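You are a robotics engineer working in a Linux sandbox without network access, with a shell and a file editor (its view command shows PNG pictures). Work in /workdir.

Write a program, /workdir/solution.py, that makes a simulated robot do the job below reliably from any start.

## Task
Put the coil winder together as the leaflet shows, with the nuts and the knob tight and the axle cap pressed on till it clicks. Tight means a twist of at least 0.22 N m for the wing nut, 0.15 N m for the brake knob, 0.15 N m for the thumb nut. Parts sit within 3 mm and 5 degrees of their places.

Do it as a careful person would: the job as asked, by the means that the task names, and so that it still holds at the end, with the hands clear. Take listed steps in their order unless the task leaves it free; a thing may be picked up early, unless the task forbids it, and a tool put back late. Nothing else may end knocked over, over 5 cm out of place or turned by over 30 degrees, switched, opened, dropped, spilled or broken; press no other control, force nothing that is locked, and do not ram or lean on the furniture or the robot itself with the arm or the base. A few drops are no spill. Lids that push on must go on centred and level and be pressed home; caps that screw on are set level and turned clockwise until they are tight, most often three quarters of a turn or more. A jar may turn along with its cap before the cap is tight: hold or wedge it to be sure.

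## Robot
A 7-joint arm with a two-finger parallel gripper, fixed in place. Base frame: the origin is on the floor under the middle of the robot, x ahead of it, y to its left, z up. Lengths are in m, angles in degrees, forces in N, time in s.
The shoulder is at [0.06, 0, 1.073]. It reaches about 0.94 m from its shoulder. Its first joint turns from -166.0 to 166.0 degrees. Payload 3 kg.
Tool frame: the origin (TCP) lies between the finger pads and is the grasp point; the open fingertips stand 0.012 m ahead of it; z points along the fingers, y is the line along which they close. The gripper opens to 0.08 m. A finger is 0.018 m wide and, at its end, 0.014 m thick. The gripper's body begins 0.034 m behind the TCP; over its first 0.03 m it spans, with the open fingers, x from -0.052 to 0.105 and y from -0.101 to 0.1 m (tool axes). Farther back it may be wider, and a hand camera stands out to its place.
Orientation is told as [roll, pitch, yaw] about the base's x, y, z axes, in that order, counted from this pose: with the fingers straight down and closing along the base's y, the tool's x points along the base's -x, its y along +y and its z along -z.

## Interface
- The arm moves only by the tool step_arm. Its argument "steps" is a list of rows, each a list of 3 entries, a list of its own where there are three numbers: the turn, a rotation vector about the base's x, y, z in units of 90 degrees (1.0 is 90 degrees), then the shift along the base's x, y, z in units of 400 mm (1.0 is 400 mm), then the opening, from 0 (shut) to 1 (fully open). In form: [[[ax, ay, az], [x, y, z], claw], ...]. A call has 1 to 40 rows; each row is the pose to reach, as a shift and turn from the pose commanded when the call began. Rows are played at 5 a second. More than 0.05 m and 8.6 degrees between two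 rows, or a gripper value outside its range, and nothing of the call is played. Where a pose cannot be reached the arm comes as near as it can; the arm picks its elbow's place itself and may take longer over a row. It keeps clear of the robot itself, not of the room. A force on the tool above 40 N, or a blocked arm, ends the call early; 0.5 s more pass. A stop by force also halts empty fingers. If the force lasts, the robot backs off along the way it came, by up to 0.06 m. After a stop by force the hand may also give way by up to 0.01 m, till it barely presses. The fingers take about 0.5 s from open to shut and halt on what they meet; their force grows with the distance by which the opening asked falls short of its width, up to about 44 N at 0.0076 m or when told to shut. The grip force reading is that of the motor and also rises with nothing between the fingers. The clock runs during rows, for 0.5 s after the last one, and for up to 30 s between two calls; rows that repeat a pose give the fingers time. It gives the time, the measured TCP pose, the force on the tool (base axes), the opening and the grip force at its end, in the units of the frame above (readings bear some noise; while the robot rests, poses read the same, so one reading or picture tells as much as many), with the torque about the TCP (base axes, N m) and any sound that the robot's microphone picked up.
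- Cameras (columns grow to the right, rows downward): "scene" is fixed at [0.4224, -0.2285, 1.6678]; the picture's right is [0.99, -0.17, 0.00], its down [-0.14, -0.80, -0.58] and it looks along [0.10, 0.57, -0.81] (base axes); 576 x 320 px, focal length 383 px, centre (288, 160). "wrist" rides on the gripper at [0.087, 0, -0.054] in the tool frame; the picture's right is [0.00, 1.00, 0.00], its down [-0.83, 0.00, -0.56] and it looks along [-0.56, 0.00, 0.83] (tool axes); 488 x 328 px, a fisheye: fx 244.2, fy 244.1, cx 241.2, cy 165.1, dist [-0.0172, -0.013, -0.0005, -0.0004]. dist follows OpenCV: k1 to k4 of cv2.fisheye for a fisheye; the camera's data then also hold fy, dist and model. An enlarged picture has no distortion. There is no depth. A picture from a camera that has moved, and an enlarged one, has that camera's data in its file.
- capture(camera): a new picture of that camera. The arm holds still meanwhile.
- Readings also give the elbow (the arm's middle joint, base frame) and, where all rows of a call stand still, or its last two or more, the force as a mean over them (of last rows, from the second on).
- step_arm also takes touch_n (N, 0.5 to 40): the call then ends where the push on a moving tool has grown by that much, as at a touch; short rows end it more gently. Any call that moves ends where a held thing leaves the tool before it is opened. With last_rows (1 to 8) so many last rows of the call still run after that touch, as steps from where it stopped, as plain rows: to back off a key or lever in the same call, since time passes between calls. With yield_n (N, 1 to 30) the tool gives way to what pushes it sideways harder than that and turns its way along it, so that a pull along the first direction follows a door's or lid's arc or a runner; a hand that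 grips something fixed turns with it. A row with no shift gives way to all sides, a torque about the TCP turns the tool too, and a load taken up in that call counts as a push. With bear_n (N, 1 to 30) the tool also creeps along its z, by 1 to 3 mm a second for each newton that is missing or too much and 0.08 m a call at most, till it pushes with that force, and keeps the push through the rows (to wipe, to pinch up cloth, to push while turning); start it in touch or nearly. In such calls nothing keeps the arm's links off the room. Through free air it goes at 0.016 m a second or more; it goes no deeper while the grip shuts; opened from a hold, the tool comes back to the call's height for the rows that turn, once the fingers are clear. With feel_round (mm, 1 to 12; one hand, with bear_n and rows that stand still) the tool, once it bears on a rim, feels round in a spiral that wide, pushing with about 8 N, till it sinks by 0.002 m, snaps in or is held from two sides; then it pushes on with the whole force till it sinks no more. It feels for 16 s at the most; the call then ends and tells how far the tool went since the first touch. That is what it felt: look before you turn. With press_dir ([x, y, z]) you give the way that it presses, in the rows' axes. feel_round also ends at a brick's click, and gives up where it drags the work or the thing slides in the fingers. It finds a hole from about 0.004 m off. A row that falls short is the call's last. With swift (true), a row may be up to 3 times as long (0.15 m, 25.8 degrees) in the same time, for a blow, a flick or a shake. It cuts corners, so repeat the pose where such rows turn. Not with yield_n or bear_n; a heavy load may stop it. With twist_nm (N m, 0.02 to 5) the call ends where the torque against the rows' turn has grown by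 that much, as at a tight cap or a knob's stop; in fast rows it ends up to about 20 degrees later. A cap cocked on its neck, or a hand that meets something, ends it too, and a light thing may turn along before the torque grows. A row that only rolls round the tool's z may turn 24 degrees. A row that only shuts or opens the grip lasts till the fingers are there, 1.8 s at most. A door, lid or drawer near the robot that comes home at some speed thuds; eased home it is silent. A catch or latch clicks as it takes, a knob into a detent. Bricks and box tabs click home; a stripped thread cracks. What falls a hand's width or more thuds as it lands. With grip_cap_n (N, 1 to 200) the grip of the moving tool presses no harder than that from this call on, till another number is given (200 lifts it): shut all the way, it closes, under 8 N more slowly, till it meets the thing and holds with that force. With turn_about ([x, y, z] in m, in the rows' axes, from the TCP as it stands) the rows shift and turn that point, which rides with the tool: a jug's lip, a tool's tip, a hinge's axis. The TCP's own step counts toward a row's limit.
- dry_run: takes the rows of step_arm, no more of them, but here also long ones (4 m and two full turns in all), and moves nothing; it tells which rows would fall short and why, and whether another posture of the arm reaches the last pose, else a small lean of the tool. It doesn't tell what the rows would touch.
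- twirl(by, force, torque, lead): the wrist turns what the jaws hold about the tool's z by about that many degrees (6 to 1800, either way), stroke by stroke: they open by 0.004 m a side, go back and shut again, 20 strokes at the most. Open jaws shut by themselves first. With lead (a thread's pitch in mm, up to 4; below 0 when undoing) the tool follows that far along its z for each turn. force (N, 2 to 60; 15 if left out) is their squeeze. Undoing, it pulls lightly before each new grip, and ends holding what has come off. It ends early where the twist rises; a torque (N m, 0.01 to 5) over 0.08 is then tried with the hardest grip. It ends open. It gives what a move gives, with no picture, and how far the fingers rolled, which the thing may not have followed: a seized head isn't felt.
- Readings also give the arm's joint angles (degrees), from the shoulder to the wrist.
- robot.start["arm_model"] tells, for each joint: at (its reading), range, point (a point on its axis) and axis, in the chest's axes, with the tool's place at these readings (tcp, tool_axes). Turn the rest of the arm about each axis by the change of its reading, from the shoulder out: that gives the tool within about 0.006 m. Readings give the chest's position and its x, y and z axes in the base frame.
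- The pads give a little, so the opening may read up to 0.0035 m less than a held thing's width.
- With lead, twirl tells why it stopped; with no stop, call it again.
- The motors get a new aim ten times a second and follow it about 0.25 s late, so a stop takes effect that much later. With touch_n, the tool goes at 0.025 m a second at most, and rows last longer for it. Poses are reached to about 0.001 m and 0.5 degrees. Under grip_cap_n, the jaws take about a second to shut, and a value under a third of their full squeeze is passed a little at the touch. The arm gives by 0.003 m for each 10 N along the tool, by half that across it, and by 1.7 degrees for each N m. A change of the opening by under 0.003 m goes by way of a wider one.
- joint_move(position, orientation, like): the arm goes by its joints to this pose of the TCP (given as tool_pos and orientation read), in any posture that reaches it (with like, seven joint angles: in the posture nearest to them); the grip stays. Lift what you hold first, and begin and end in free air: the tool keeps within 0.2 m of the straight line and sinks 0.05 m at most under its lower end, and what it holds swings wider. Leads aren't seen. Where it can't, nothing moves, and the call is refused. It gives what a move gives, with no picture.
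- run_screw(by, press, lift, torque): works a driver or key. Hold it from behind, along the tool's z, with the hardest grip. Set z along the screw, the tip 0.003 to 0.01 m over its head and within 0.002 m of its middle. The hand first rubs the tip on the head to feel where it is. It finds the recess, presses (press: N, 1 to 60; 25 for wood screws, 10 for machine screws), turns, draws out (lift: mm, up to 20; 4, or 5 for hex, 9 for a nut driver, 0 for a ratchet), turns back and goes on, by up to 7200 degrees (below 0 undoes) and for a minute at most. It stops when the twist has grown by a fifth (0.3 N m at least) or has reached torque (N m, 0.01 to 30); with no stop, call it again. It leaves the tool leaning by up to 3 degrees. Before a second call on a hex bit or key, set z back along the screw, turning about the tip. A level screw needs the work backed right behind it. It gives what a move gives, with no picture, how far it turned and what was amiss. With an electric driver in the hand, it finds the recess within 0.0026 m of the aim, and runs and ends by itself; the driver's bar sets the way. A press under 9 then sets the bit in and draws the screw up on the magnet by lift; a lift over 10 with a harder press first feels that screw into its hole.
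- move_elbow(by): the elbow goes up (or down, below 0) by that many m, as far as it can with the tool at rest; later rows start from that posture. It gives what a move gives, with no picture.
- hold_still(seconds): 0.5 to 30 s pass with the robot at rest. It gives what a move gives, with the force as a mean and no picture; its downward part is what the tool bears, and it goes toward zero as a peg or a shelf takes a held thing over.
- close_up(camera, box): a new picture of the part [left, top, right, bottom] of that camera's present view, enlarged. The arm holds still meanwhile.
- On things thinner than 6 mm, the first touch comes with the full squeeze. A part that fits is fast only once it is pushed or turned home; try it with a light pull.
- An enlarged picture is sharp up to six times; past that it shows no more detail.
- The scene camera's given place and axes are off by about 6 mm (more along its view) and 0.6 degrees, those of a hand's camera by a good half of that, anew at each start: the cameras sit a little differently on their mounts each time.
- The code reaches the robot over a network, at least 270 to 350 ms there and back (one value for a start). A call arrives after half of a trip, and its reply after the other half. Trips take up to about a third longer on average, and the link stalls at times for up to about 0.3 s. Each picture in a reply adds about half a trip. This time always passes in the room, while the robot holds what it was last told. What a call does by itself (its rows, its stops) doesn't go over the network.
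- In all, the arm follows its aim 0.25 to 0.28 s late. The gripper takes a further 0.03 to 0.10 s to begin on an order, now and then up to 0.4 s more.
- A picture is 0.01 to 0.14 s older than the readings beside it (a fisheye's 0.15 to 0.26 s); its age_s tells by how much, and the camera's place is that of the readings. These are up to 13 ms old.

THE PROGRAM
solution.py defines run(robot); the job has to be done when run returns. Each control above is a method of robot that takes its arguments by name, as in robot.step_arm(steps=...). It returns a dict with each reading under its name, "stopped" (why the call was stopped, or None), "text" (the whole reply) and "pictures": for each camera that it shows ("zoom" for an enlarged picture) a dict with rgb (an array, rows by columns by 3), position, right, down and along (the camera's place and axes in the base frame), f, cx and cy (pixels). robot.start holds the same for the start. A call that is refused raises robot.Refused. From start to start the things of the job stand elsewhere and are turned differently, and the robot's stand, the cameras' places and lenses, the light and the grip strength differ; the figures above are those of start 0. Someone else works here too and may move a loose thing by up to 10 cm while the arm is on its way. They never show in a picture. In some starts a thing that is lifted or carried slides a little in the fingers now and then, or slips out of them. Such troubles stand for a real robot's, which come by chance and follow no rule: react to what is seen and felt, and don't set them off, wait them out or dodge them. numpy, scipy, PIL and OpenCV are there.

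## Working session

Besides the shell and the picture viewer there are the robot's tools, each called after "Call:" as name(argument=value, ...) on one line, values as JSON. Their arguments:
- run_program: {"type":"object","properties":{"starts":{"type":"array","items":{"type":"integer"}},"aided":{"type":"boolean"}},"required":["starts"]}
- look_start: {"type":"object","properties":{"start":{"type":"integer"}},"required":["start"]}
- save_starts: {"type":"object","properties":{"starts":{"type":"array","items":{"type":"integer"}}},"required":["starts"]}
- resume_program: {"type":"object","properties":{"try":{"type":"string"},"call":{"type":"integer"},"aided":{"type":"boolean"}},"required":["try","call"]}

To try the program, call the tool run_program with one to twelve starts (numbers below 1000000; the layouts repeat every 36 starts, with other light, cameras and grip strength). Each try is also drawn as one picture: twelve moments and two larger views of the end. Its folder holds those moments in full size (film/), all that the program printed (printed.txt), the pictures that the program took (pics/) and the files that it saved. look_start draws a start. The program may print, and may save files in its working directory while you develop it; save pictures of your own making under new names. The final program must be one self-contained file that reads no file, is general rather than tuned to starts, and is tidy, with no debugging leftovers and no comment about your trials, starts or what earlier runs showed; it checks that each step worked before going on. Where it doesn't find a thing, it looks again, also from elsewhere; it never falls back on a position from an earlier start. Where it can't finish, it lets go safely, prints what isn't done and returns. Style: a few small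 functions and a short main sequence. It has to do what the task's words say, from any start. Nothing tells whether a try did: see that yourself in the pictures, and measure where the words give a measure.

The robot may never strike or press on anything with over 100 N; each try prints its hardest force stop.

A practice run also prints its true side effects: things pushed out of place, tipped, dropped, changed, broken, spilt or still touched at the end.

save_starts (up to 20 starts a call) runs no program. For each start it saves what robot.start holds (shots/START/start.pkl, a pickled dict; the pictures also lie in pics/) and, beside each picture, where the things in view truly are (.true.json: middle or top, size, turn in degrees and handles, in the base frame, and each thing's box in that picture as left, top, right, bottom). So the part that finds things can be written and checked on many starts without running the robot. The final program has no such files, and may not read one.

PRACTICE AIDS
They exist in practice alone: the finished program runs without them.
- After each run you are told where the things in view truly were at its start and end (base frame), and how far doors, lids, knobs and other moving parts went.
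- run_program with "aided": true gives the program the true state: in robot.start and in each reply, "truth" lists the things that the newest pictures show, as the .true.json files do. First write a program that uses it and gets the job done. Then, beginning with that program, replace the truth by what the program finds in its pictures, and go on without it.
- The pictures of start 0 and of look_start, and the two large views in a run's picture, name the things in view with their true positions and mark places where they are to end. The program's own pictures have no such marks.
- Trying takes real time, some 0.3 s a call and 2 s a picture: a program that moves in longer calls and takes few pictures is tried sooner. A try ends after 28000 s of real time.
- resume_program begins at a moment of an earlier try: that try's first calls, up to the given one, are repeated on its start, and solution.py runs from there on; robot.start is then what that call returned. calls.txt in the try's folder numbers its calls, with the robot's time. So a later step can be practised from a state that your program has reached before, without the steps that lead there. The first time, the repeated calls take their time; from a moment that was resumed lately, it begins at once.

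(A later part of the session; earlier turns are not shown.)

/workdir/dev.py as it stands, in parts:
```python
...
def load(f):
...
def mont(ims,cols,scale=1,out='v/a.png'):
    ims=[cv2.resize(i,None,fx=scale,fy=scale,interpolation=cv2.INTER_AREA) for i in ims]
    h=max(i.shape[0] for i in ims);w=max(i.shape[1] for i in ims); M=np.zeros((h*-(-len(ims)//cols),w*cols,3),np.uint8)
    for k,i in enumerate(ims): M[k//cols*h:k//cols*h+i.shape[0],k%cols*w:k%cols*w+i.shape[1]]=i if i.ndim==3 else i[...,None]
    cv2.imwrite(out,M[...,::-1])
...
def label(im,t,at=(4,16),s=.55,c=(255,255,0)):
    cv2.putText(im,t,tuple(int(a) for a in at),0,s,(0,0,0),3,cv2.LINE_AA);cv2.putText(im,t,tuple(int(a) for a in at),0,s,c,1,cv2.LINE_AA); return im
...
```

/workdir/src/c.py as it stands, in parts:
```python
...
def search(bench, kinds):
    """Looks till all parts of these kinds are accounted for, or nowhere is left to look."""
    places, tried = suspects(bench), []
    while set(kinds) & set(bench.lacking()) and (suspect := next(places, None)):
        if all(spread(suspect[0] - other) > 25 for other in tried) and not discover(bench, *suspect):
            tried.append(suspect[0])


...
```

Call:
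run_program(starts=[20,21,22,23,24,25,26,27,28,29,30,31], aided=false)

```text
start 20: the program ran to its end; ended at 1400 s after 862 calls; force stops 0; side effects: none; picture: runs/034_start20/film.png
truly, at the start (base frame, m): cork disc middle [0.611, -0.381, 0.744], turned -159.0 degrees; wire spool middle [0.515, 0.443, 0.765], turned -172.0 degrees; felt pad middle [0.466, -0.112, 0.744], turned 115.0 degrees; felt pad middle [0.675, -0.441, 0.744], turned 98.0 degrees; steel spring middle [0.441, -0.019, 0.75], turned 69.0 degrees; grooved roller middle [0.384, -0.105, 0.746], turned -161.0 degrees; grooved roller middle [0.533, -0.33, 0.746], turned -112.0 degrees; grooved roller middle [0.444, -0.164, 0.746], turned 3.0 degrees; grooved roller middle [0.41, 0.032, 0.746], turned 174.0 degrees; grooved roller middle [0.567, 0.241, 0.746], turned -62.0 degrees; roller cover middle [0.482, -0.464, 0.744], turned -3.0 degrees; hand wheel middle [0.414, -0.318, 0.762], turned -116.0 degrees; winding mandrel middle [0.738, 0.245, 0.81], turned -70.0 degrees; wing nut middle [0.537, 0.179, 0.75], turned -139.0 degrees; brake knob middle [0.369, 0.217, 0.746], turned -110.0 degrees; thumb nut middle [0.441, 0.082, 0.744], turned 98.0 degrees
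truly, at the end (base frame, m): wire spool middle [0.59, 0.086, 0.789], turned 148.0 degrees; felt pad middle [0.578, 0.022, 0.768], turned 165.0 degrees; felt pad middle [0.578, 0.022, 0.76], turned 125.0 degrees; grooved roller middle [0.568, -0.082, 0.762], turned -46.0 degrees; grooved roller middle [0.568, -0.022, 0.762], turned 8.0 degrees; roller cover middle [0.579, -0.052, 0.773], turned 90.0 degrees; hand wheel middle [0.602, -0.185, 0.798], turned -90.0 degrees; winding mandrel middle [0.582, -0.15, 0.82], turned -110.0 degrees; wing nut middle [0.59, 0.085, 0.824], turned -143.0 degrees; brake knob middle [0.578, 0.022, 0.798], turned -177.0 degrees; thumb nut middle [0.612, -0.052, 0.782], turned 46.0 degrees; thumb nut middle [0.544, -0.052, 0.782], turned 91.0 degrees; axle cap middle [0.602, -0.185, 0.8], turned -42.0 degrees; coil winder leaflet middle [0.839, -0.078, 0.873], turned -77.0 degrees
The grooved roller: it slipped out of the fingers.
The thumb nut is tight at 0.30 N m.
The thumb nut: it slipped out of the fingers.
The thumb nut is tight at 0.29 N m.
The brake knob is tight at 0.26 N m.
The wing nut is tight at 0.42 N m.
The coil winder is put together.

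start 21: the program ran to its end; ended at 3217 s after 1835 calls; force stops 0; side effects: none; picture: runs/034_start21/film.png
truly, at the start (base frame, m): cork disc middle [0.549, -0.387, 0.744], turned 151.0 degrees; wire spool middle [0.49, 0.299, 0.765], turned -168.0 degrees; felt pad middle [0.311, 0.291, 0.744], turned 80.0 degrees; felt pad middle [0.321, -0.268, 0.744], turned 114.0 degrees; steel spring middle [0.512, 0.387, 0.75], turned -51.0 degrees; grooved roller middle [0.647, 0.241, 0.746], turned 83.0 degrees; grooved roller middle [0.345, -0.067, 0.746], turned -11.0 degrees; grooved roller middle [0.426, 0.082, 0.746], turned 101.0 degrees; grooved roller middle [0.438, 0.193, 0.746], turned 114.0 degrees; grooved roller middle [0.698, -0.175, 0.746], turned 81.0 degrees; roller cover middle [0.453, -0.325, 0.744], turned -17.0 degrees; hand wheel middle [0.412, -0.167, 0.762], turned -98.0 degrees; winding mandrel middle [0.612, 0.354, 0.81], turned -102.0 degrees; wing nut middle [0.316, 0.158, 0.75], turned 58.0 degrees; brake knob middle [0.757, 0.399, 0.746], turned 101.0 degrees; thumb nut middle [0.451, 0.412, 0.744], turned 91.0 degrees
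truly, at the end (base frame, m): cork disc middle [0.54, 0.185, 0.76], turned -146.0 degrees; wire spool middle [0.54, 0.185, 0.789], turned -178.0 degrees; felt pad middle [0.528, 0.122, 0.768], turned 60.0 degrees; felt pad middle [0.528, 0.122, 0.76], turned -175.0 degrees; steel spring middle [0.528, 0.121, 0.782], turned -54.0 degrees; grooved roller middle [0.538, 0.063, 0.762], turned 4.0 degrees; grooved roller middle [0.518, 0.078, 0.762], turned 24.0 degrees; roller cover middle [0.528, 0.048, 0.773], turned 90.0 degrees; hand wheel middle [0.552, -0.085, 0.798], turned -90.0 degrees; winding mandrel middle [0.612, 0.354, 0.81], turned -102.0 degrees; wing nut middle [0.54, 0.185, 0.824], turned 51.0 degrees; brake knob middle [0.528, 0.122, 0.798], turned -149.0 degrees; thumb nut middle [0.494, 0.048, 0.782], turned -132.0 degrees; axle cap middle [0.49, 0.485, 0.747], turned -65.0 degrees
The grooved roller: it slipped out of the fingers.
The thumb nut is tight at 0.26 N m.
The thumb nut: it slipped out of the fingers.
The thumb nut: it has slid in the fingers.
The thumb nut is tight at 0.21 N m.
The brake knob is tight at 0.30 N m.
The wing nut is tight at 0.36 N m.
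Stopped: a axle cap is nowhere to be seen. Not done: axle cap, winding mandrel.

start 22: the program ran to its end; ended at 1507 s after 992 calls; force stops 0; side effects: none; picture: runs/034_start22/film.png
truly, at the start (base frame, m): cork disc middle [0.591, 0.303, 0.744], turned 9.0 degrees; wire spool middle [0.271, 0.688, 0.765], turned -180.0 degrees; felt pad middle [0.25, 0.294, 0.744], turned 159.0 degrees; felt pad middle [0.698, 0.168, 0.744], turned -34.0 degrees; steel spring middle [0.483, 0.271, 0.75], turned -172.0 degrees; grooved roller middle [0.378, 0.298, 0.746], turned -18.0 degrees; grooved roller middle [0.204, 0.609, 0.746], turned -10.0 degrees; grooved roller middle [0.585, 0.015, 0.746], turned 143.0 degrees; grooved roller middle [0.612, 0.1, 0.746], turned -69.0 degrees; grooved roller middle [0.259, 0.387, 0.746], turned -7.0 degrees; roller cover middle [0.503, 0.194, 0.744], turned -55.0 degrees; hand wheel middle [0.421, 0.122, 0.762], turned 172.0 degrees; winding mandrel middle [0.254, 0.79, 0.81], turned -44.0 degrees; wing nut middle [0.053, 0.592, 0.75], turned 131.0 degrees; brake knob middle [0.188, 0.392, 0.746], turned -152.0 degrees; thumb nut middle [0.166, 0.637, 0.744], turned 32.0 degrees
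truly, at the end (base frame, m): wire spool middle [0.287, 0.548, 0.789], turned 170.0 degrees; felt pad middle [0.323, 0.495, 0.768], turned 170.0 degrees; felt pad middle [0.323, 0.495, 0.76], turned 16.0 degrees; grooved roller middle [0.389, 0.414, 0.762], turned -80.0 degrees; grooved roller middle [0.346, 0.457, 0.762], turned -78.0 degrees; roller cover middle [0.375, 0.442, 0.773], turned -45.0 degrees; hand wheel middle [0.485, 0.366, 0.798], turned -45.0 degrees; winding mandrel middle [0.447, 0.376, 0.82], turned -74.0 degrees; wing nut middle [0.286, 0.548, 0.824], turned 93.0 degrees; brake knob middle [0.322, 0.495, 0.798], turned -7.0 degrees; thumb nut middle [0.351, 0.419, 0.782], turned -163.0 degrees; thumb nut middle [0.399, 0.467, 0.782], turned -107.0 degrees; axle cap middle [0.486, 0.366, 0.8], turned -110.0 degrees; coil winder leaflet middle [0.575, 0.589, 0.873], turned -40.0 degrees
The thumb nut is tight at 0.18 N m.
The thumb nut is tight at 0.19 N m.
The brake knob is tight at 0.29 N m.
The wing nut is tight at 0.34 N m.
The coil winder is put together.

start 23: the program ran to its end; ended at 1268 s after 1092 calls; force stops 0; side effects: none; picture: runs/034_start23/film.png
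truly, at the start (base frame, m): cork disc middle [0.243, -0.665, 0.744], turned -51.0 degrees; wire spool middle [0.533, -0.05, 0.765], turned -56.0 degrees; felt pad middle [0.333, -0.241, 0.744], turned -28.0 degrees; felt pad middle [0.101, -0.621, 0.744], turned 65.0 degrees; steel spring middle [0.537, -0.2, 0.75], turned 69.0 degrees; grooved roller middle [0.559, -0.314, 0.746], turned 87.0 degrees; grooved roller middle [0.213, -0.318, 0.746], turned 170.0 degrees; grooved roller middle [0.145, -0.368, 0.746], turned -139.0 degrees; grooved roller middle [0.182, -0.394, 0.746], turned -137.0 degrees; grooved roller middle [0.135, -0.51, 0.746], turned -56.0 degrees; roller cover middle [-0.067, -0.538, 0.744], turned 154.0 degrees; hand wheel middle [0.214, -0.565, 0.762], turned 79.0 degrees; winding mandrel middle [0.641, -0.287, 0.81], turned -141.0 degrees; wing nut middle [0.628, -0.041, 0.75], turned -127.0 degrees; brake knob middle [0.265, -0.165, 0.746], turned 60.0 degrees; thumb nut middle [0.472, -0.118, 0.744], turned -63.0 degrees
truly, at the end (base frame, m): cork disc middle [0.243, -0.665, 0.744], turned -51.0 degrees; wire spool middle [0.533, -0.05, 0.765], turned -56.0 degrees; felt pad middle [0.424, -0.323, 0.768], turned 3.0 degrees; felt pad middle [0.424, -0.322, 0.76], turned 126.0 degrees; steel spring middle [0.423, -0.323, 0.782], turned 59.0 degrees; grooved roller middle [0.343, -0.389, 0.762], turned -53.0 degrees; grooved roller middle [0.386, -0.346, 0.762], turned -105.0 degrees; roller cover middle [0.372, -0.374, 0.773], turned -135.0 degrees; hand wheel middle [0.214, -0.565, 0.762], turned 79.0 degrees; winding mandrel middle [0.641, -0.287, 0.81], turned -141.0 degrees; wing nut middle [0.628, -0.041, 0.75], turned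 -127.0 degrees; brake knob middle [0.266, -0.311, 0.746], turned 96.0 degrees; thumb nut middle [0.348, -0.351, 0.782], turned 148.0 degrees; thumb nut middle [0.396, -0.399, 0.782], turned -124.0 degrees; axle cap middle [0.408, -0.072, 0.747], turned -60.0 degrees; coil winder leaflet middle [0.529, -0.574, 0.873], turned -143.0 degrees
The thumb nut is tight at 0.24 N m.
The thumb nut is tight at 0.24 N m.
The brake knob: there is no room for the hand at its place.
The brake knob: there is no room for the hand at its place.
The brake knob: there is no room for the hand at its place.
The brake knob: there is no room for the hand at its place.
The brake knob: there is no room for the hand at its place.
The brake knob: there is no room for the hand at its place.
The brake knob: there is no room for the hand at its place.
The brake knob: there is no room for the hand at its place.
The brake knob: there is no room for the hand at its place.
Stopped: the brake knob could not be fitted. Not done: brake knob, cork disc, wire spool, wing nut, hand wheel, axle cap, winding mandrel.

start 24: the program ran to its end; ended at 1543 s after 963 calls; force stops 0; side effects: none; picture: runs/034_start24/film.png
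truly, at the start (base frame, m): cork disc middle [0.8, 0.25, 0.744], turned 118.0 degrees; wire spool middle [0.277, 0.783, 0.765], turned 17.0 degrees; felt pad middle [0.285, 0.484, 0.744], turned -8.0 degrees; felt pad middle [0.398, 0.29, 0.744], turned 14.0 degrees; steel spring middle [0.207, 0.352, 0.75], turned 44.0 degrees; grooved roller middle [0.279, 0.625, 0.746], turned 81.0 degrees; grooved roller middle [0.082, 0.52, 0.746], turned -34.0 degrees; grooved roller middle [0.647, 0.104, 0.746], turned -66.0 degrees; grooved roller middle [0.42, 0.351, 0.746], turned -95.0 degrees; grooved roller middle [0.419, 0.208, 0.746], turned -121.0 degrees; roller cover middle [0.648, 0.188, 0.744], turned -135.0 degrees; hand wheel middle [0.687, 0.036, 0.762], turned 136.0 degrees; winding mandrel middle [0.189, 0.744, 0.81], turned -48.0 degrees; wing nut middle [0.321, 0.415, 0.75], turned -11.0 degrees; brake knob middle [0.326, 0.652, 0.746], turned 53.0 degrees; thumb nut middle [0.099, 0.599, 0.744], turned -162.0 degrees
truly, at the end (base frame, m): wire spool middle [0.357, 0.548, 0.789], turned 17.0 degrees; felt pad middle [0.393, 0.495, 0.76], turned -58.0 degrees; felt pad middle [0.393, 0.495, 0.768], turned 34.0 degrees; grooved roller middle [0.463, 0.439, 0.762], turned 130.0 degrees; grooved roller middle [0.459, 0.414, 0.762], turned -34.0 degrees; grooved roller middle [0.417, 0.457, 0.762], turned -11.0 degrees; roller cover middle [0.445, 0.442, 0.773], turned -45.0 degrees; hand wheel middle [0.556, 0.366, 0.798], turned -45.0 degrees; winding mandrel middle [0.517, 0.376, 0.82], turned -88.0 degrees; wing nut middle [0.357, 0.548, 0.824], turned 93.0 degrees; brake knob middle [0.393, 0.495, 0.798], turned 20.0 degrees; thumb nut middle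 [0.421, 0.419, 0.782], turned -105.0 degrees; thumb nut middle [0.47, 0.467, 0.782], turned -176.0 degrees; axle cap middle [0.556, 0.366, 0.8], turned -163.0 degrees; coil winder leaflet middle [0.662, 0.552, 0.873], turned -47.0 degrees
The thumb nut is tight at 0.19 N m.
The thumb nut is tight at 0.21 N m.
The brake knob is tight at 0.26 N m.
The wing nut: it does not lie as it seemed to.
The wing nut is tight at 0.38 N m.
The coil winder is put together.

start 25: the program ran to its end; ended at 1727 s after 1132 calls; force stops 0; side effects: none; picture: runs/034_start25/film.png
truly, at the start (base frame, m): cork disc middle [0.597, 0.241, 0.744], turned 87.0 degrees; wire spool middle [0.247, 0.493, 0.765], turned 82.0 degrees; felt pad middle [0.38, 0.452, 0.744], turned -26.0 degrees; felt pad middle [0.815, 0.218, 0.744], turned -74.0 degrees; steel spring middle [0.383, 0.397, 0.75], turned -86.0 degrees; grooved roller middle [0.486, 0.273, 0.746], turned 29.0 degrees; grooved roller middle [0.426, 0.48, 0.746], turned -60.0 degrees; grooved roller middle [0.873, 0.248, 0.746], turned 41.0 degrees; grooved roller middle [0.529, 0.385, 0.746], turned -143.0 degrees; grooved roller middle [0.388, 0.639, 0.746], turned 143.0 degrees; roller cover middle [0.703, 0.174, 0.744], turned 91.0 degrees; hand wheel middle [0.865, 0.362, 0.762], turned 53.0 degrees; winding mandrel middle [0.358, 0.72, 0.81], turned -54.0 degrees; wing nut middle [0.299, 0.666, 0.75], turned 58.0 degrees; brake knob middle [0.451, 0.735, 0.746], turned 126.0 degrees; thumb nut middle [0.223, 0.698, 0.744], turned -101.0 degrees
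truly, at the end (base frame, m): wire spool middle [0.499, 0.548, 0.789], turned 62.0 degrees; felt pad middle [0.534, 0.495, 0.768], turned -16.0 degrees; felt pad middle [0.534, 0.495, 0.76], turned -23.0 degrees; grooved roller middle [0.558, 0.457, 0.762], turned -32.0 degrees; grooved roller middle [0.601, 0.414, 0.762], turned -59.0 degrees; roller cover middle [0.587, 0.443, 0.773], turned 135.0 degrees; hand wheel middle [0.698, 0.366, 0.798], turned -45.0 degrees; winding mandrel middle [0.659, 0.376, 0.82], turned -94.0 degrees; wing nut middle [0.499, 0.548, 0.824], turned 82.0 degrees; brake knob middle [0.535, 0.495, 0.798], turned -160.0 degrees; thumb nut middle [0.611, 0.467, 0.782], turned 59.0 degrees; thumb nut middle [0.563, 0.419, 0.782], turned -173.0 degrees; axle cap middle [0.698, 0.366, 0.8], turned -9.0 degrees; coil winder leaflet middle [0.734, 0.676, 0.873], turned -38.0 degrees
The thumb nut is tight at 0.18 N m.
The thumb nut is tight at 0.17 N m.
The brake knob is tight at 0.25 N m.
The wing nut is tight at 0.36 N m.
The hand wheel: it does not lie as it seemed to.
The coil winder is put together.

start 26: the program ran to its end; ended at 1656 s after 937 calls; force stops 1, the hardest at 40 N; side effects: none; picture: runs/034_start26/film.png
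truly, at the start (base frame, m): cork disc middle [0.472, -0.112, 0.744], turned 128.0 degrees; wire spool middle [0.419, 0.165, 0.765], turned 102.0 degrees; felt pad middle [0.385, -0.086, 0.744], turned 80.0 degrees; felt pad middle [0.676, -0.5, 0.744], turned -7.0 degrees; steel spring middle [0.513, -0.046, 0.75], turned -22.0 degrees; grooved roller middle [0.384, -0.316, 0.746], turned -125.0 degrees; grooved roller middle [0.401, 0.0, 0.746], turned -173.0 degrees; grooved roller middle [0.438, -0.322, 0.746], turned 18.0 degrees; grooved roller middle [0.624, -0.277, 0.746], turned -84.0 degrees; grooved roller middle [0.676, -0.041, 0.746], turned 172.0 degrees; roller cover middle [0.516, -0.471, 0.744], turned 60.0 degrees; hand wheel middle [0.738, -0.418, 0.762], turned 125.0 degrees; winding mandrel middle [0.527, 0.179, 0.81], turned -125.0 degrees; wing nut middle [0.528, 0.382, 0.75], turned 56.0 degrees; brake knob middle [0.414, 0.084, 0.746], turned 159.0 degrees; thumb nut middle [0.512, 0.26, 0.744], turned 147.0 degrees
truly, at the end (base frame, m): wire spool middle [0.59, 0.085, 0.789], turned 112.0 degrees; felt pad middle [0.578, 0.022, 0.76], turned 70.0 degrees; felt pad middle [0.578, 0.022, 0.768], turned 19.0 degrees; grooved roller middle [0.588, -0.067, 0.762], turned 135.0 degrees; grooved roller middle [0.568, -0.082, 0.762], turned -33.0 degrees; roller cover middle [0.578, -0.051, 0.773], turned 90.0 degrees; hand wheel middle [0.602, -0.185, 0.798], turned -90.0 degrees; winding mandrel middle [0.582, -0.15, 0.82], turned -166.0 degrees; wing nut middle [0.59, 0.085, 0.824], turned 41.0 degrees; brake knob middle [0.578, 0.022, 0.798], turned 123.0 degrees; thumb nut middle [0.544, -0.052, 0.782], turned -10.0 degrees; thumb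 nut middle [0.612, -0.052, 0.782], turned -37.0 degrees; axle cap middle [0.602, -0.185, 0.8], turned 56.0 degrees; coil winder leaflet middle [0.844, -0.075, 0.873], turned -102.0 degrees; wooden block middle [0.527, 0.179, 0.753], turned -125.0 degrees
The thumb nut is tight at 0.32 N m.
The thumb nut: it has slid in the fingers.
The thumb nut is tight at 0.27 N m.
The steel spring: it has slid in the fingers.
The brake knob is tight at 0.29 N m.
The wing nut is tight at 0.31 N m.
The coil winder is put together.

start 27: the program ran to its end; ended at 1468 s after 915 calls; force stops 0; side effects: none; picture: runs/034_start27/film.png
truly, at the start (base frame, m): cork disc middle [0.41, -0.172, 0.744], turned 100.0 degrees; wire spool middle [0.569, 0.432, 0.765], turned -147.0 degrees; felt pad middle [0.403, -0.038, 0.744], turned -168.0 degrees; felt pad middle [0.495, -0.088, 0.744], turned 14.0 degrees; steel spring middle [0.541, 0.149, 0.75], turned 64.0 degrees; grooved roller middle [0.722, 0.117, 0.746], turned 113.0 degrees; grooved roller middle [0.483, 0.049, 0.746], turned -18.0 degrees; grooved roller middle [0.55, -0.141, 0.746], turned 130.0 degrees; grooved roller middle [0.662, -0.148, 0.746], turned -23.0 degrees; grooved roller middle [0.437, -0.114, 0.746], turned 26.0 degrees; roller cover middle [0.577, -0.259, 0.744], turned 179.0 degrees; hand wheel middle [0.766, -0.23, 0.762], turned -36.0 degrees; winding mandrel middle [0.731, 0.375, 0.81], turned -63.0 degrees; wing nut middle [0.48, 0.294, 0.75], turned 39.0 degrees; brake knob middle [0.657, 0.357, 0.746], turned 143.0 degrees; thumb nut middle [0.454, 0.142, 0.744], turned -173.0 degrees
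truly, at the end (base frame, m): wire spool middle [0.64, 0.235, 0.789], turned -167.0 degrees; felt pad middle [0.628, 0.172, 0.768], turned -137.0 degrees; felt pad middle [0.628, 0.172, 0.76], turned 55.0 degrees; grooved roller middle [0.618, 0.128, 0.762], turned 82.0 degrees; grooved roller middle [0.618, 0.068, 0.762], turned -34.0 degrees; roller cover middle [0.628, 0.098, 0.773], turned -90.0 degrees; hand wheel middle [0.652, -0.035, 0.798], turned -90.0 degrees; winding mandrel middle [0.632, 0.0, 0.82], turned -94.0 degrees; wing nut middle [0.64, 0.235, 0.824], turned 53.0 degrees; brake knob middle [0.628, 0.172, 0.798], turned 45.0 degrees; thumb nut middle [0.662, 0.098, 0.782], turned 21.0 degrees; thumb nut middle [0.594, 0.098, 0.782], turned -140.0 degrees; axle cap middle [0.652, -0.035, 0.8], turned -150.0 degrees; coil winder leaflet middle [0.887, 0.096, 0.873], turned -80.0 degrees; wooden block middle [0.731, 0.375, 0.753], turned -63.0 degrees
The thumb nut is tight at 0.21 N m.
The thumb nut is tight at 0.20 N m.
The brake knob is tight at 0.26 N m.
The wing nut is tight at 0.36 N m.
The coil winder is put together.

start 28: the program ran to its end; ended at 1569 s after 955 calls; force stops 0; side effects: none; picture: runs/034_start28/film.png
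truly, at the start (base frame, m): cork disc middle [0.762, 0.326, 0.744], turned 116.0 degrees; wire spool middle [0.316, 0.795, 0.765], turned -114.0 degrees; felt pad middle [0.465, 0.653, 0.744], turned 179.0 degrees; felt pad middle [0.765, 0.053, 0.744], turned 101.0 degrees; steel spring middle [0.387, 0.673, 0.75], turned 121.0 degrees; grooved roller middle [0.207, 0.584, 0.746], turned 176.0 degrees; grooved roller middle [0.314, 0.436, 0.746], turned -161.0 degrees; grooved roller middle [0.78, 0.4, 0.746], turned -139.0 degrees; grooved roller middle [0.693, 0.412, 0.746], turned 167.0 degrees; grooved roller middle [0.437, 0.25, 0.746], turned 67.0 degrees; roller cover middle [0.696, 0.203, 0.744], turned -70.0 degrees; hand wheel middle [0.632, 0.1, 0.762], turned -83.0 degrees; winding mandrel middle [0.305, 0.676, 0.81], turned -76.0 degrees; wing nut middle [0.319, 0.36, 0.75], turned -108.0 degrees; brake knob middle [0.511, 0.619, 0.746], turned 88.0 degrees; thumb nut middle [0.242, 0.646, 0.744], turned 17.0 degrees
truly, at the end (base frame, m): wire spool middle [0.428, 0.548, 0.789], turned -154.0 degrees; felt pad middle [0.464, 0.495, 0.76], turned 140.0 degrees; felt pad middle [0.463, 0.495, 0.768], turned 151.0 degrees; grooved roller middle [0.488, 0.457, 0.762], turned -71.0 degrees; grooved roller middle [0.53, 0.414, 0.762], turned -94.0 degrees; roller cover middle [0.517, 0.443, 0.773], turned -45.0 degrees; hand wheel middle [0.628, 0.366, 0.798], turned -45.0 degrees; winding mandrel middle [0.588, 0.376, 0.82], turned -107.0 degrees; wing nut middle [0.428, 0.548, 0.824], turned -91.0 degrees; brake knob middle [0.464, 0.495, 0.798], turned -35.0 degrees; thumb nut middle [0.54, 0.467, 0.782], turned 160.0 degrees; thumb nut middle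 [0.492, 0.419, 0.782], turned -48.0 degrees; axle cap middle [0.627, 0.366, 0.8], turned -144.0 degrees; coil winder leaflet middle [0.677, 0.659, 0.873], turned -41.0 degrees
The roller cover: the fingers did not get hold of it.
The thumb nut is tight at 0.26 N m.
The thumb nut is tight at 0.23 N m.
The brake knob is tight at 0.35 N m.
The wing nut is tight at 0.35 N m.
The coil winder is put together.

start 29: the program ran to its end; ended at 1749 s after 1152 calls; force stops 0; side effects: none; picture: runs/034_start29/film.png
truly, at the start (base frame, m): cork disc middle [0.702, -0.448, 0.744], turned 13.0 degrees; wire spool middle [0.407, 0.124, 0.765], turned -56.0 degrees; felt pad middle [0.717, 0.337, 0.744], turned 103.0 degrees; felt pad middle [0.428, -0.289, 0.744], turned 70.0 degrees; steel spring middle [0.431, -0.007, 0.75], turned -128.0 degrees; grooved roller middle [0.43, -0.214, 0.746], turned -34.0 degrees; grooved roller middle [0.72, -0.186, 0.746], turned 87.0 degrees; grooved roller middle [0.442, -0.091, 0.746], turned -23.0 degrees; grooved roller middle [0.72, -0.027, 0.746], turned -170.0 degrees; grooved roller middle [0.672, 0.022, 0.746], turned -36.0 degrees; roller cover middle [0.475, -0.444, 0.744], turned 27.0 degrees; hand wheel middle [0.576, -0.381, 0.762], turned -15.0 degrees; winding mandrel middle [0.568, 0.315, 0.81], turned -64.0 degrees; wing nut middle [0.691, 0.457, 0.75], turned -78.0 degrees; brake knob middle [0.41, 0.334, 0.746], turned 117.0 degrees; thumb nut middle [0.553, 0.248, 0.744], turned 63.0 degrees
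truly, at the end (base frame, m): wire spool middle [0.591, 0.135, 0.789], turned -66.0 degrees; felt pad middle [0.578, 0.072, 0.768], turned 63.0 degrees; felt pad middle [0.578, 0.072, 0.76], turned 121.0 degrees; grooved roller middle [0.568, 0.028, 0.762], turned -85.0 degrees; grooved roller middle [0.568, -0.032, 0.762], turned 24.0 degrees; roller cover middle [0.579, -0.002, 0.773], turned 90.0 degrees; hand wheel middle [0.602, -0.135, 0.798], turned -90.0 degrees; winding mandrel middle [0.582, -0.1, 0.82], turned -104.0 degrees; wing nut middle [0.59, 0.135, 0.824], turned -134.0 degrees; brake knob middle [0.578, 0.072, 0.798], turned 52.0 degrees; thumb nut middle [0.612, -0.002, 0.782], turned -95.0 degrees; thumb nut middle [0.544, -0.002, 0.782], turned -65.0 degrees; axle cap middle [0.602, -0.135, 0.8], turned -124.0 degrees; coil winder leaflet middle [0.851, 0.044, 0.873], turned -92.0 degrees
The grooved roller: the fingers did not get hold of it.
The thumb nut is tight at 0.18 N m.
The thumb nut is tight at 0.16 N m.
The brake knob is tight at 0.28 N m.
The wing nut is tight at 0.32 N m.
The coil winder is put together.

start 30: the program ran to its end; ended at 1430 s after 819 calls; force stops 0; side effects: none; picture: runs/034_start30/film.png
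truly, at the start (base frame, m): cork disc middle [0.669, 0.159, 0.744], turned -76.0 degrees; wire spool middle [0.188, 0.43, 0.765], turned -19.0 degrees; felt pad middle [0.09, 0.486, 0.744], turned 112.0 degrees; felt pad middle [0.328, 0.295, 0.744], turned -171.0 degrees; steel spring middle [0.299, 0.37, 0.75], turned 76.0 degrees; grooved roller middle [0.224, 0.296, 0.746], turned -162.0 degrees; grooved roller middle [0.314, 0.223, 0.746], turned 23.0 degrees; grooved roller middle [0.585, 0.327, 0.746], turned 65.0 degrees; grooved roller middle [0.624, 0.2, 0.746], turned -37.0 degrees; grooved roller middle [0.166, 0.536, 0.746], turned -134.0 degrees; roller cover middle [0.439, 0.257, 0.744], turned -129.0 degrees; hand wheel middle [0.42, 0.15, 0.762], turned 19.0 degrees; winding mandrel middle [0.24, 0.774, 0.81], turned -68.0 degrees; wing nut middle [0.132, 0.585, 0.75], turned -85.0 degrees; brake knob middle [0.482, 0.461, 0.746], turned 153.0 degrees; thumb nut middle [0.137, 0.682, 0.744], turned -18.0 degrees
truly, at the end (base frame, m): wire spool middle [0.287, 0.548, 0.789], turned -29.0 degrees; felt pad middle [0.322, 0.495, 0.76], turned 91.0 degrees; felt pad middle [0.322, 0.495, 0.768], turned -150.0 degrees; grooved roller middle [0.388, 0.414, 0.762], turned 2.0 degrees; grooved roller middle [0.347, 0.456, 0.762], turned -134.0 degrees; roller cover middle [0.375, 0.443, 0.773], turned -45.0 degrees; hand wheel middle [0.486, 0.366, 0.798], turned -45.0 degrees; winding mandrel middle [0.447, 0.377, 0.82], turned -98.0 degrees; wing nut middle [0.286, 0.548, 0.824], turned 96.0 degrees; brake knob middle [0.322, 0.495, 0.798], turned 69.0 degrees; thumb nut middle [0.351, 0.419, 0.782], turned -126.0 degrees; thumb nut middle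 [0.399, 0.467, 0.782], turned -93.0 degrees; axle cap middle [0.486, 0.366, 0.8], turned -77.0 degrees; coil winder leaflet middle [0.542, 0.61, 0.873], turned -43.0 degrees
The thumb nut is tight at 0.26 N m.
The thumb nut is tight at 0.30 N m.
The brake knob is tight at 0.34 N m.
The wing nut is tight at 0.33 N m.
The coil winder is put together.

start 31: the program ran to its end; ended at 1655 s after 993 calls; force stops 0; side effects: none; picture: runs/034_start31/film.png
truly, at the start (base frame, m): cork disc middle [0.481, 0.157, 0.744], turned 159.0 degrees; wire spool middle [0.009, 0.621, 0.765], turned 167.0 degrees; felt pad middle [0.175, 0.483, 0.744], turned 70.0 degrees; felt pad middle [0.328, 0.412, 0.744], turned 68.0 degrees; steel spring middle [0.061, 0.786, 0.75], turned 3.0 degrees; grooved roller middle [0.264, 0.726, 0.746], turned 159.0 degrees; grooved roller middle [0.404, 0.618, 0.746], turned 123.0 degrees; grooved roller middle [0.467, 0.266, 0.746], turned -178.0 degrees; grooved roller middle [0.602, 0.351, 0.746], turned -132.0 degrees; grooved roller middle [0.236, 0.453, 0.746], turned -166.0 degrees; roller cover middle [0.569, 0.218, 0.744], turned -44.0 degrees; hand wheel middle [0.695, 0.104, 0.762], turned -105.0 degrees; winding mandrel middle [0.168, 0.672, 0.81], turned -64.0 degrees; wing nut middle [0.205, 0.603, 0.75], turned 55.0 degrees; brake knob middle [0.134, 0.452, 0.746], turned -136.0 degrees; thumb nut middle [0.117, 0.784, 0.744], turned 117.0 degrees
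truly, at the end (base frame, m): wire spool middle [0.322, 0.584, 0.789], turned 137.0 degrees; felt pad middle [0.358, 0.53, 0.76], turned 59.0 degrees; felt pad middle [0.358, 0.53, 0.768], turned 48.0 degrees; grooved roller middle [0.428, 0.475, 0.762], turned 68.0 degrees; grooved roller middle [0.424, 0.45, 0.762], turned 164.0 degrees; grooved roller middle [0.382, 0.492, 0.762], turned -69.0 degrees; roller cover middle [0.41, 0.478, 0.773], turned -45.0 degrees; hand wheel middle [0.521, 0.401, 0.798], turned -45.0 degrees; winding mandrel middle [0.482, 0.412, 0.82], turned -103.0 degrees; wing nut middle [0.322, 0.583, 0.824], turned -83.0 degrees; brake knob middle [0.358, 0.53, 0.798], turned 2.0 degrees; thumb nut middle [0.386, 0.454, 0.782], turned 9.0 degrees; thumb nut middle [0.434, 0.502, 0.782], turned -52.0 degrees; axle cap middle [0.521, 0.401, 0.8], turned -22.0 degrees; coil winder leaflet middle [0.58, 0.689, 0.873], turned -31.0 degrees
The grooved roller: it slipped out of the fingers.
The thumb nut is tight at 0.24 N m.
The thumb nut is tight at 0.24 N m.
The brake knob is tight at 0.25 N m.
The wing nut: it slipped out of the fingers.
The wing nut is tight at 0.33 N m.
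The hand wheel: it has slid in the fingers.
The coil winder is put together.
```

View /workdir/runs/034_start21/film.png

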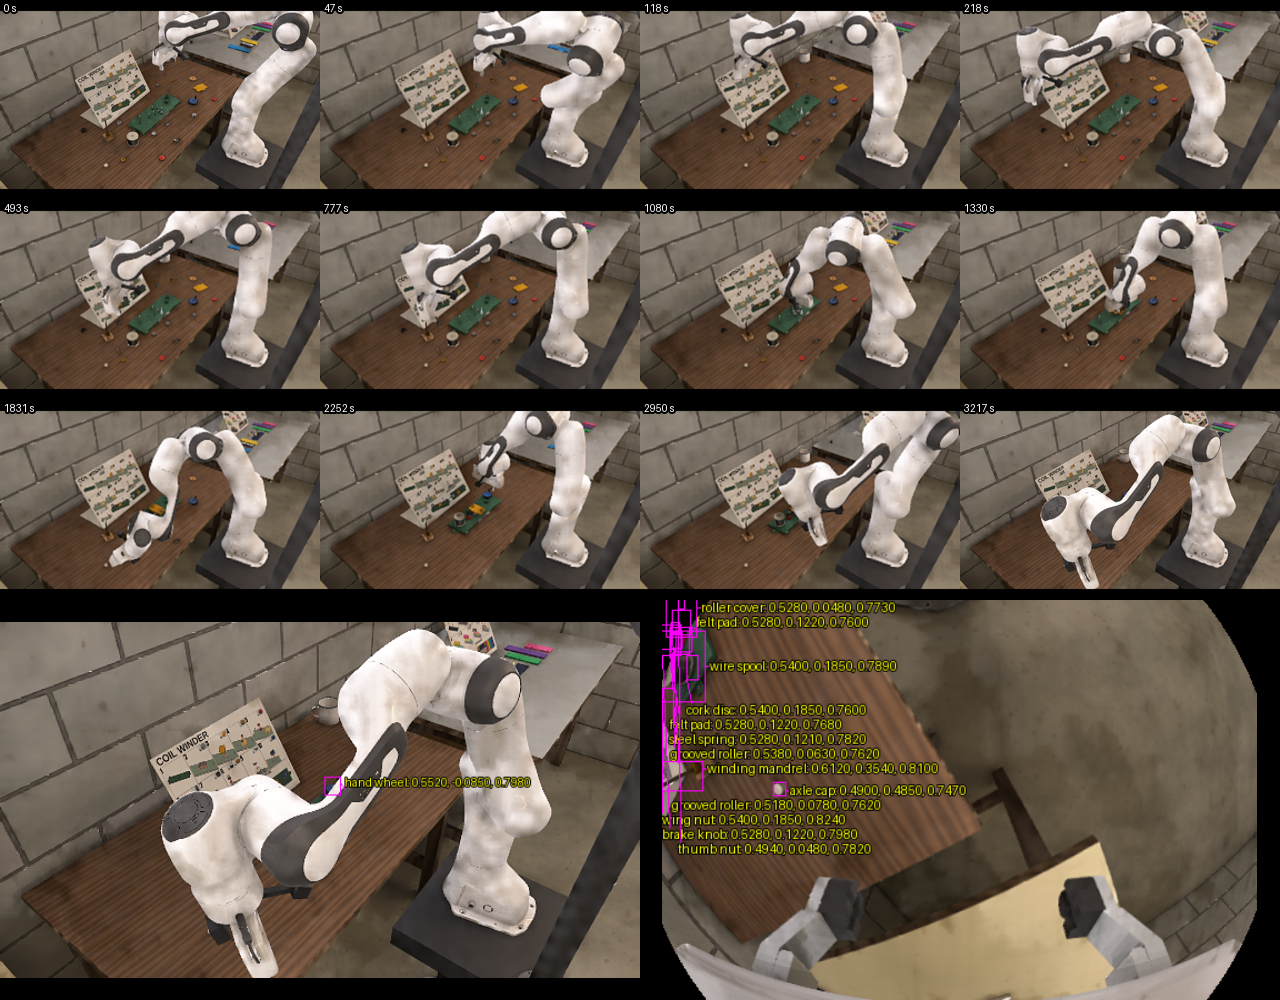

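View /workdir/runs/034_start23/film.png

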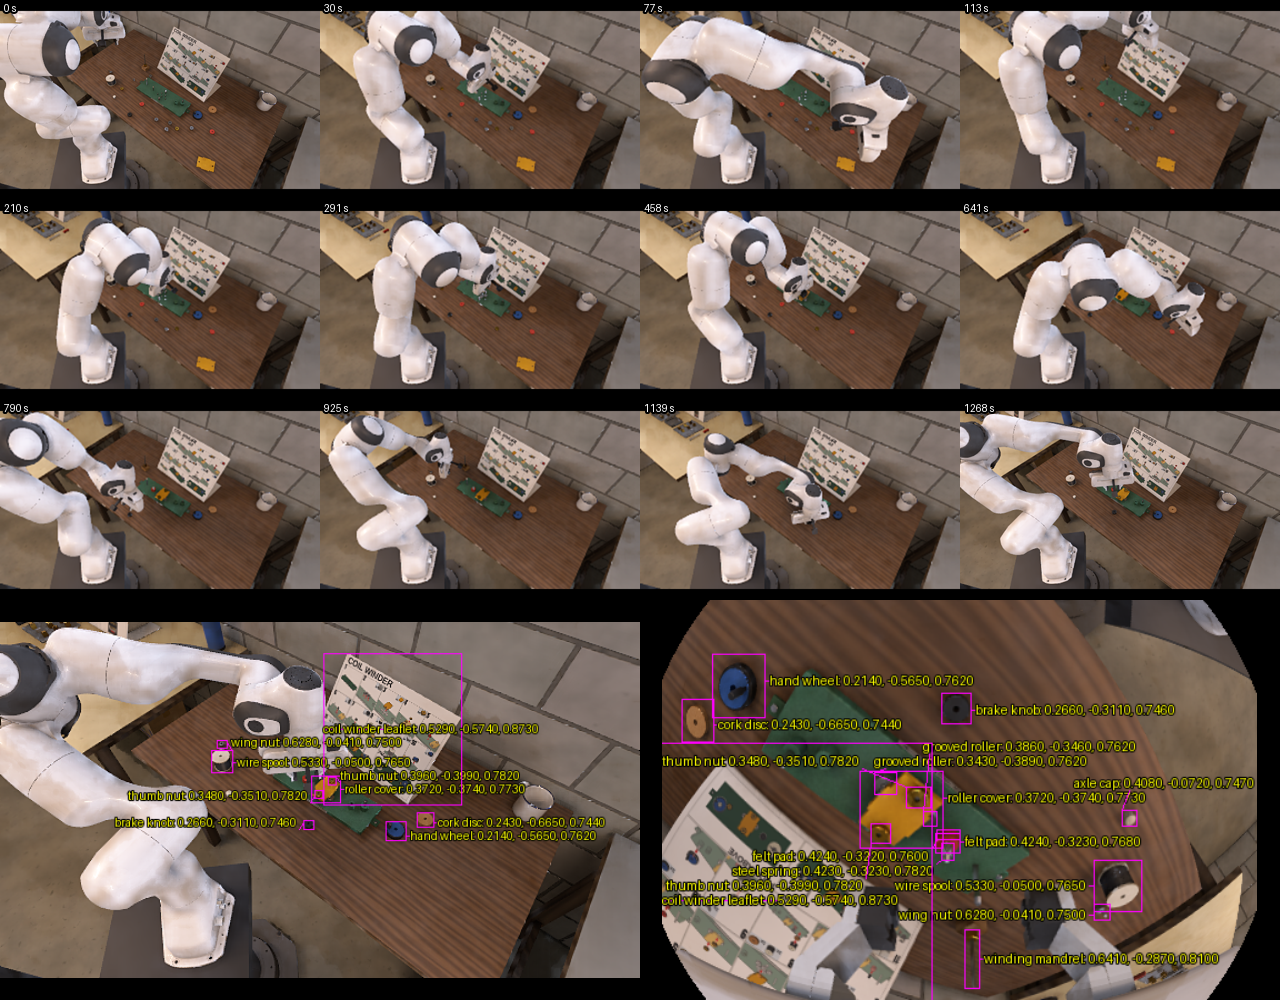

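```bash
cd /workdir; cp solution.py old/solution034.py; ls runs/034_start21 runs/034_start21/pics | head -80; ls runs/034_start21/pics | wc -l; head -c 1500 runs/034_start21/calls.txt; cat dev.py
```

```text
runs/034_start21:
calls.txt
film
film.png
pics
printed.txt
solution.py

runs/034_start21/pics:
000_scene.json
000_scene.png
000_wrist.json
000_wrist.png
001_wrist.json
001_wrist.png
003_scene.json
003_scene.png
006_wrist.json
006_wrist.png
009_zoom.json
009_zoom.png
013_zoom.json
013_zoom.png
017_zoom.json
017_zoom.png
020_zoom.json
020_zoom.png
023_zoom.json
023_zoom.png
027_zoom.json
027_zoom.png
030_zoom.json
030_zoom.png
033_zoom.json
033_zoom.png
036_zoom.json
036_zoom.png
040_wrist.json
040_wrist.png
046_zoom.json
046_zoom.png
056_zoom.json
056_zoom.png
062_zoom.json
062_zoom.png
068_zoom.json
068_zoom.png
074_zoom.json
074_zoom.png
079_zoom.json
079_zoom.png
083_zoom.json
083_zoom.png
088_zoom.json
088_zoom.png
093_zoom.json
093_zoom.png
098_zoom.json
098_zoom.png
103_zoom.json
103_zoom.png
1053_zoom.json
1053_zoom.png
1060_zoom.json
1060_zoom.png
1065_zoom.json
1065_zoom.png
1072_zoom.json
1072_zoom.png
1081_zoom.json
1081_zoom.png
1088_zoom.json
1088_zoom.png
1093_zoom.json
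1093_zoom.png
109_zoom.json
109_zoom.png
1100_zoom.json
1100_zoom.png
1109_zoom.json
610
1 0.2 s capture
2 1.7 s hold_still
3 2.0 s capture
4 4.2 s step_arm
5 5.5 s hold_still
6 5.8 s capture
7 8.1 s hold_still
8 8.4 s close_up
9 12.0 s step_arm
10 13.4 s hold_still
11 13.7 s close_up
12 17.5 s step_arm
13 18.8 s hold_still
14 19.2 s close_up
15 21.4 s step_arm
16 22.7 s hold_still
17 23.2 s close_up
18 24.7 s hold_still
19 25.0 s close_up
20 28.8 s step_arm
21 30.1 s hold_still
22 30.5 s close_up
23 33.3 s step_arm
24 34.6 s hold_still
25 34.9 s close_up
26 36.4 s hold_still
27 36.8 s close_up
28 39.0 s step_arm
29 40.3 s hold_still
30 40.7 s close_up
31 47.2 s step_arm
32 48.6 s hold_still
33 48.9 s capture
34 49.6 s dry_run
35 51.0 s joint_move
36 54.8 s step_arm
37 56.1 s hold_still
38 56.4 s close_up
39 57.0 s dry_run
40 59.1 s joint_move
41 60.7 s joint_move
42 62.3 s joint_move
43 64.2 s step_arm
44 65.2 s step_arm
45 66.6 s hold_still
46 66.9 s close_up
47 67.4 s dry_run
48 70.2 s step_arm
49 72.0 s step_arm
50 73.3 s hold_still
51 73.6 s close_up
52 74.2 s dry_run
53 75.2 s step_arm
54 77.6 s step_arm
55 79.0 s hold_still
56 79.3 s close_up
57 79.8 s dry_run
58 80.9 s step_arm
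59 82.7 s step_arm
60 84.1 s hold_still
61 84.4 s close_up
62 84.9 s dry_run
63 87.5 s step_arm
64 88.9 s hold_still
65 89.2 s close_up
66 89.8 s dry_run
67 92.5 s step_arm
68 93.9 s hold_still
69 94.2 s close_up
70 94.7 s dry_run
71 96.7 s step_arm
72 98.0 s hold_still
73 98.4 s close_up
74 98.9 s dry_run
75 100.9 s step_arm
76 102.3 s hold_still
77 102.6 s close_up
78 103.1 s dryimport pickle,glob,time,sys,os
for _f in sorted(glob.glob('src/[a-e].py')): exec(compile(open(_f).read(),_f,'exec'))
np.set_printoptions(suppress=True,linewidth=200,precision=2)
class Stub: pass
def load(f):
    L=pickle.load(open(f,'rb')); last=None
    for i,l in enumerate(L):
        if 'tool_pos' in l['r']: last=l['r']
        l['reading']=last; l['i']=i
        for p in (l['r'].get('pictures') or {}).values():
            p['rgb']=np.ascontiguousarray(cv2.imdecode(np.frombuffer(p['rgb'],np.uint8),1)[...,::-1]); l['pic']=p
    r=Stub(); r.capture=lambda camera:L[0]['r']; r.hold_still=lambda seconds:L[0]['r']; arm=Arm(r)
    if 'frame' in L[0]: arm.origin,arm.frame=L[0]['frame']
    if 'mount' in L[0]: arm.mount_at,arm.mount_axes=L[0]['mount']
    O=[l for l in L if l['name']=='capture' and l['stack'][-2:]==['explore','look']]
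    arm.wood=table_tone(V(arm,O[0])) if O else np.array([.3,-.24,4.5])
    return arm,L
def V(arm,l):
    arm.reading=l['reading']; return arm.view(l['pic'])
def mont(ims,cols,scale=1,out='v/a.png'):
    ims=[cv2.resize(i,None,fx=scale,fy=scale,interpolation=cv2.INTER_AREA) for i in ims]
    h=max(i.shape[0] for i in ims);w=max(i.shape[1] for i in ims); M=np.zeros((h*-(-len(ims)//cols),w*cols,3),np.uint8)
    for k,i in enumerate(ims): M[k//cols*h:k//cols*h+i.shape[0],k%cols*w:k%cols*w+i.shape[1]]=i if i.ndim==3 else i[...,None]
    cv2.imwrite(out,M[...,::-1])
def dots(im,uv,c=(0,255,255),r=1):
    for u in uv.reshape(-1,2):
        if abs(u).max()<1e4: cv2.circle(im,tuple(int(round(x*16)) for x in u),int(r*16),c,-1,cv2.LINE_AA,4)
    return im
def label(im,t,at=(4,16),s=.55,c=(255,255,0)):
    cv2.putText(im,t,tuple(int(a) for a in at),0,s,(0,0,0),3,cv2.LINE_AA);cv2.putText(im,t,tuple(int(a) for a in at),0,s,c,1,cv2.LINE_AA); return im
class Replay:
    class Refused(Exception): pass
    def __init__(s,L): s.L=L; s.i=0; s.start=L[0]['r']; s.log=[{}]
    def __getattr__(s,name):
        def call(**kw):
            s.i+=1
            if s.i>=len(s.L) or s.L[s.i]['name']!=name: raise EOFError((s.i,name))
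            return s.L[s.i]['r']
        return call
def note(*a,**kw): print(*[x if isinstance(x,str) or x is None else np.round(x,2) for x in a])
```

```bash
cd /workdir && cat runs/034_start21/pics/046_zoom.json; echo; cat > t16.py <<'EOF'
import json,glob,sys,re
from dev import *
P=np.array([.49,.485,.747]); ims=[]
fs=sorted(glob.glob('runs/034_start21/pics/*_zoom.json'),key=lambda f:int(re.search(r'(\d+)_zoom',f)[1]))
for f in fs:
    j=json.load(open(f)); j=j.get('camera',j) if isinstance(j.get('camera'),dict) else j
    A=np.array([j['right'],j['down'],j['along']]); r=A@(P-j['position']); u=r[:2]/r[2]*j['f']+[j['cx'],j['cy']]
    im=cv2.imread(f[:-4]+'png')[...,::-1]
    if r[2]>0 and 20<u[0]<im.shape[1]-20 and 20<u[1]<im.shape[0]-20:
        n=int(re.search(r'(\d+)_zoom',f)[1]); print(n,u.round(),im.shape,round(j['f']))
        c=cv2.getRectSubPix(np.ascontiguousarray(im),(120,120),tuple(map(float,u))); ims.append(label(cv2.resize(c,(200,200)),str(n)))
mont(ims[:30],6)
EOF
python3 t16.py; sed -n '560,700p' runs/034_start23/calls.txt | awk '{printf "%s:%s:%s ",$1,$2,$4} END {print ""}'
```

```text
{"position": [0.2822, 0.3807, 1.1194], "right": [-0.8615, 0.5077, -0.0005], "down": [0.4214, 0.7157, 0.557], "along": [0.2832, 0.4797, -0.8305], "f": 556.4, "cx": 241.2, "cy": 404.2, "age_s": 0.187}
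46 [ 74. 344.] (488, 488, 3) 556
98 [268. 212.] (488, 488, 3) 550
193 [270. 210.] (488, 488, 3) 553
197 [ 75. 342.] (488, 488, 3) 554
342 [411. 362.] (488, 488, 3) 474
384 [214. 226.] (488, 488, 3) 471
388 [ 21. 345.] (488, 488, 3) 471
542 [320. 224.] (488, 488, 3) 469
546 [164. 341.] (488, 488, 3) 467
1252 [385. 377.] (488, 488, 3) 516
1274 [225. 424.] (488, 488, 3) 421
1282 [345. 337.] (488, 488, 3) 423
1460 [269. 210.] (488, 488, 3) 557
1470 [ 72. 342.] (488, 488, 3) 555
1647 [409. 362.] (488, 488, 3) 472
1730 [287. 362.] (488, 488, 3) 967
1735 [241. 362.] (488, 488, 3) 841
1739 [326. 361.] (488, 488, 3) 830
1771 [213. 227.] (488, 488, 3) 464
1781 [ 20. 341.] (488, 488, 3) 472
1870 [467. 350.] (488, 488, 3) 964
1875 [406. 352.] (488, 488, 3) 828
1883 [322. 226.] (488, 488, 3) 459
1907 [163. 344.] (488, 488, 3) 469
560:892.6:step_arm 561:894.2:step_arm 562:894.6:dry_run 563:894.9:dry_run 564:896.1:step_arm 565:897.2:joint_move 566:898.2:joint_move 567:899.2:joint_move 568:900.3:step_arm 569:901.6:hold_still 570:901.9:close_up 571:903.1:step_arm 572:907.9:step_arm 573:909.9:step_arm 574:911.2:hold_still 575:911.5:close_up 576:913.4:step_arm 577:913.7:dry_run 578:914.0:dry_run 579:914.3:dry_run 580:914.7:dry_run 581:915.0:dry_run 582:916.6:step_arm 583:917.6:joint_move 584:918.7:joint_move 585:919.7:joint_move 586:921.6:step_arm 587:925.0:step_arm 588:927.0:step_arm 589:930.4:step_arm 590:931.8:step_arm 591:933.5:step_arm 592:933.8:dry_run 593:934.1:dry_run 594:935.6:step_arm 595:936.7:joint_move 596:937.8:joint_move 597:938.9:joint_move 598:939.9:step_arm 599:941.9:step_arm 600:943.2:hold_still 601:943.6:close_up 602:944.8:step_arm 603:949.6:step_arm 604:951.7:step_arm 605:953.0:hold_still 606:953.3:close_up 607:955.2:step_arm 608:955.5:dry_run 609:955.8:dry_run 610:956.1:dry_run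 611:956.4:dry_run 612:956.8:dry_run 613:958.6:step_arm 614:959.7:joint_move 615:960.7:joint_move 616:961.8:joint_move 617:963.7:step_arm 618:964.7:step_arm 619:970.4:step_arm 620:972.5:step_arm 621:976.0:step_arm 622:977.5:step_arm 623:979.1:step_arm 624:979.4:dry_run 625:979.7:dry_run 626:981.4:step_arm 627:983.0:joint_move 628:984.0:joint_move 629:985.0:joint_move 630:986.1:step_arm 631:989.2:step_arm 632:990.5:hold_still 633:990.8:close_up 634:992.0:step_arm 635:996.8:step_arm 636:999.0:step_arm 637:1000.3:hold_still 638:1000.6:close_up 639:1002.5:step_arm 640:1002.8:dry_run 641:1003.1:dry_run 642:1003.4:dry_run 643:1003.7:dry_run 644:1004.3:dry_run 645:1006.1:step_arm 646:1007.1:joint_move 647:1008.2:joint_move 648:1009.3:joint_move 649:1010.5:step_arm 650:1013.5:step_arm 651:1014.6:step_arm 652:1016.2:step_arm 653:1018.5:step_arm 654:1021.6:step_arm 655:1023.3:step_arm 656:1024.9:step_arm 657:1025.2:dry_run 658:1025.5:dry_run 659:1026.8:step_arm 660:1027.9:joint_move 661:1029.0:joint_move 662:1030.0:joint_move 663:1031.0:step_arm 664:1032.3:hold_still 665:1032.6:close_up 666:1033.8:step_arm 667:1038.7:step_arm 668:1040.7:step_arm 669:1042.0:hold_still 670:1042.3:close_up 671:1044.1:step_arm 672:1044.4:dry_run 673:1044.8:dry_run 674:1045.1:dry_run 675:1045.4:dry_run 676:1045.7:dry_run 677:1046.7:step_arm 678:1047.9:joint_move 679:1048.9:joint_move 680:1050.0:joint_move 681:1051.3:step_arm 682:1053.5:step_arm 683:1056.8:step_arm 684:1058.2:step_arm 685:1059.8:step_arm 686:1060.2:dry_run 687:1060.5:dry_run 688:1061.7:step_arm 689:1062.8:joint_move 690:1063.9:joint_move 691:1065.0:joint_move 692:1066.0:step_arm 693:1067.3:hold_still 694:1067.6:close_up 695:1068.9:step_arm 696:1073.7:step_arm 697:1076.3:step_arm 698:1077.7:hold_still 699:1078.0:close_up 700:1079.8:step_arm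 
```

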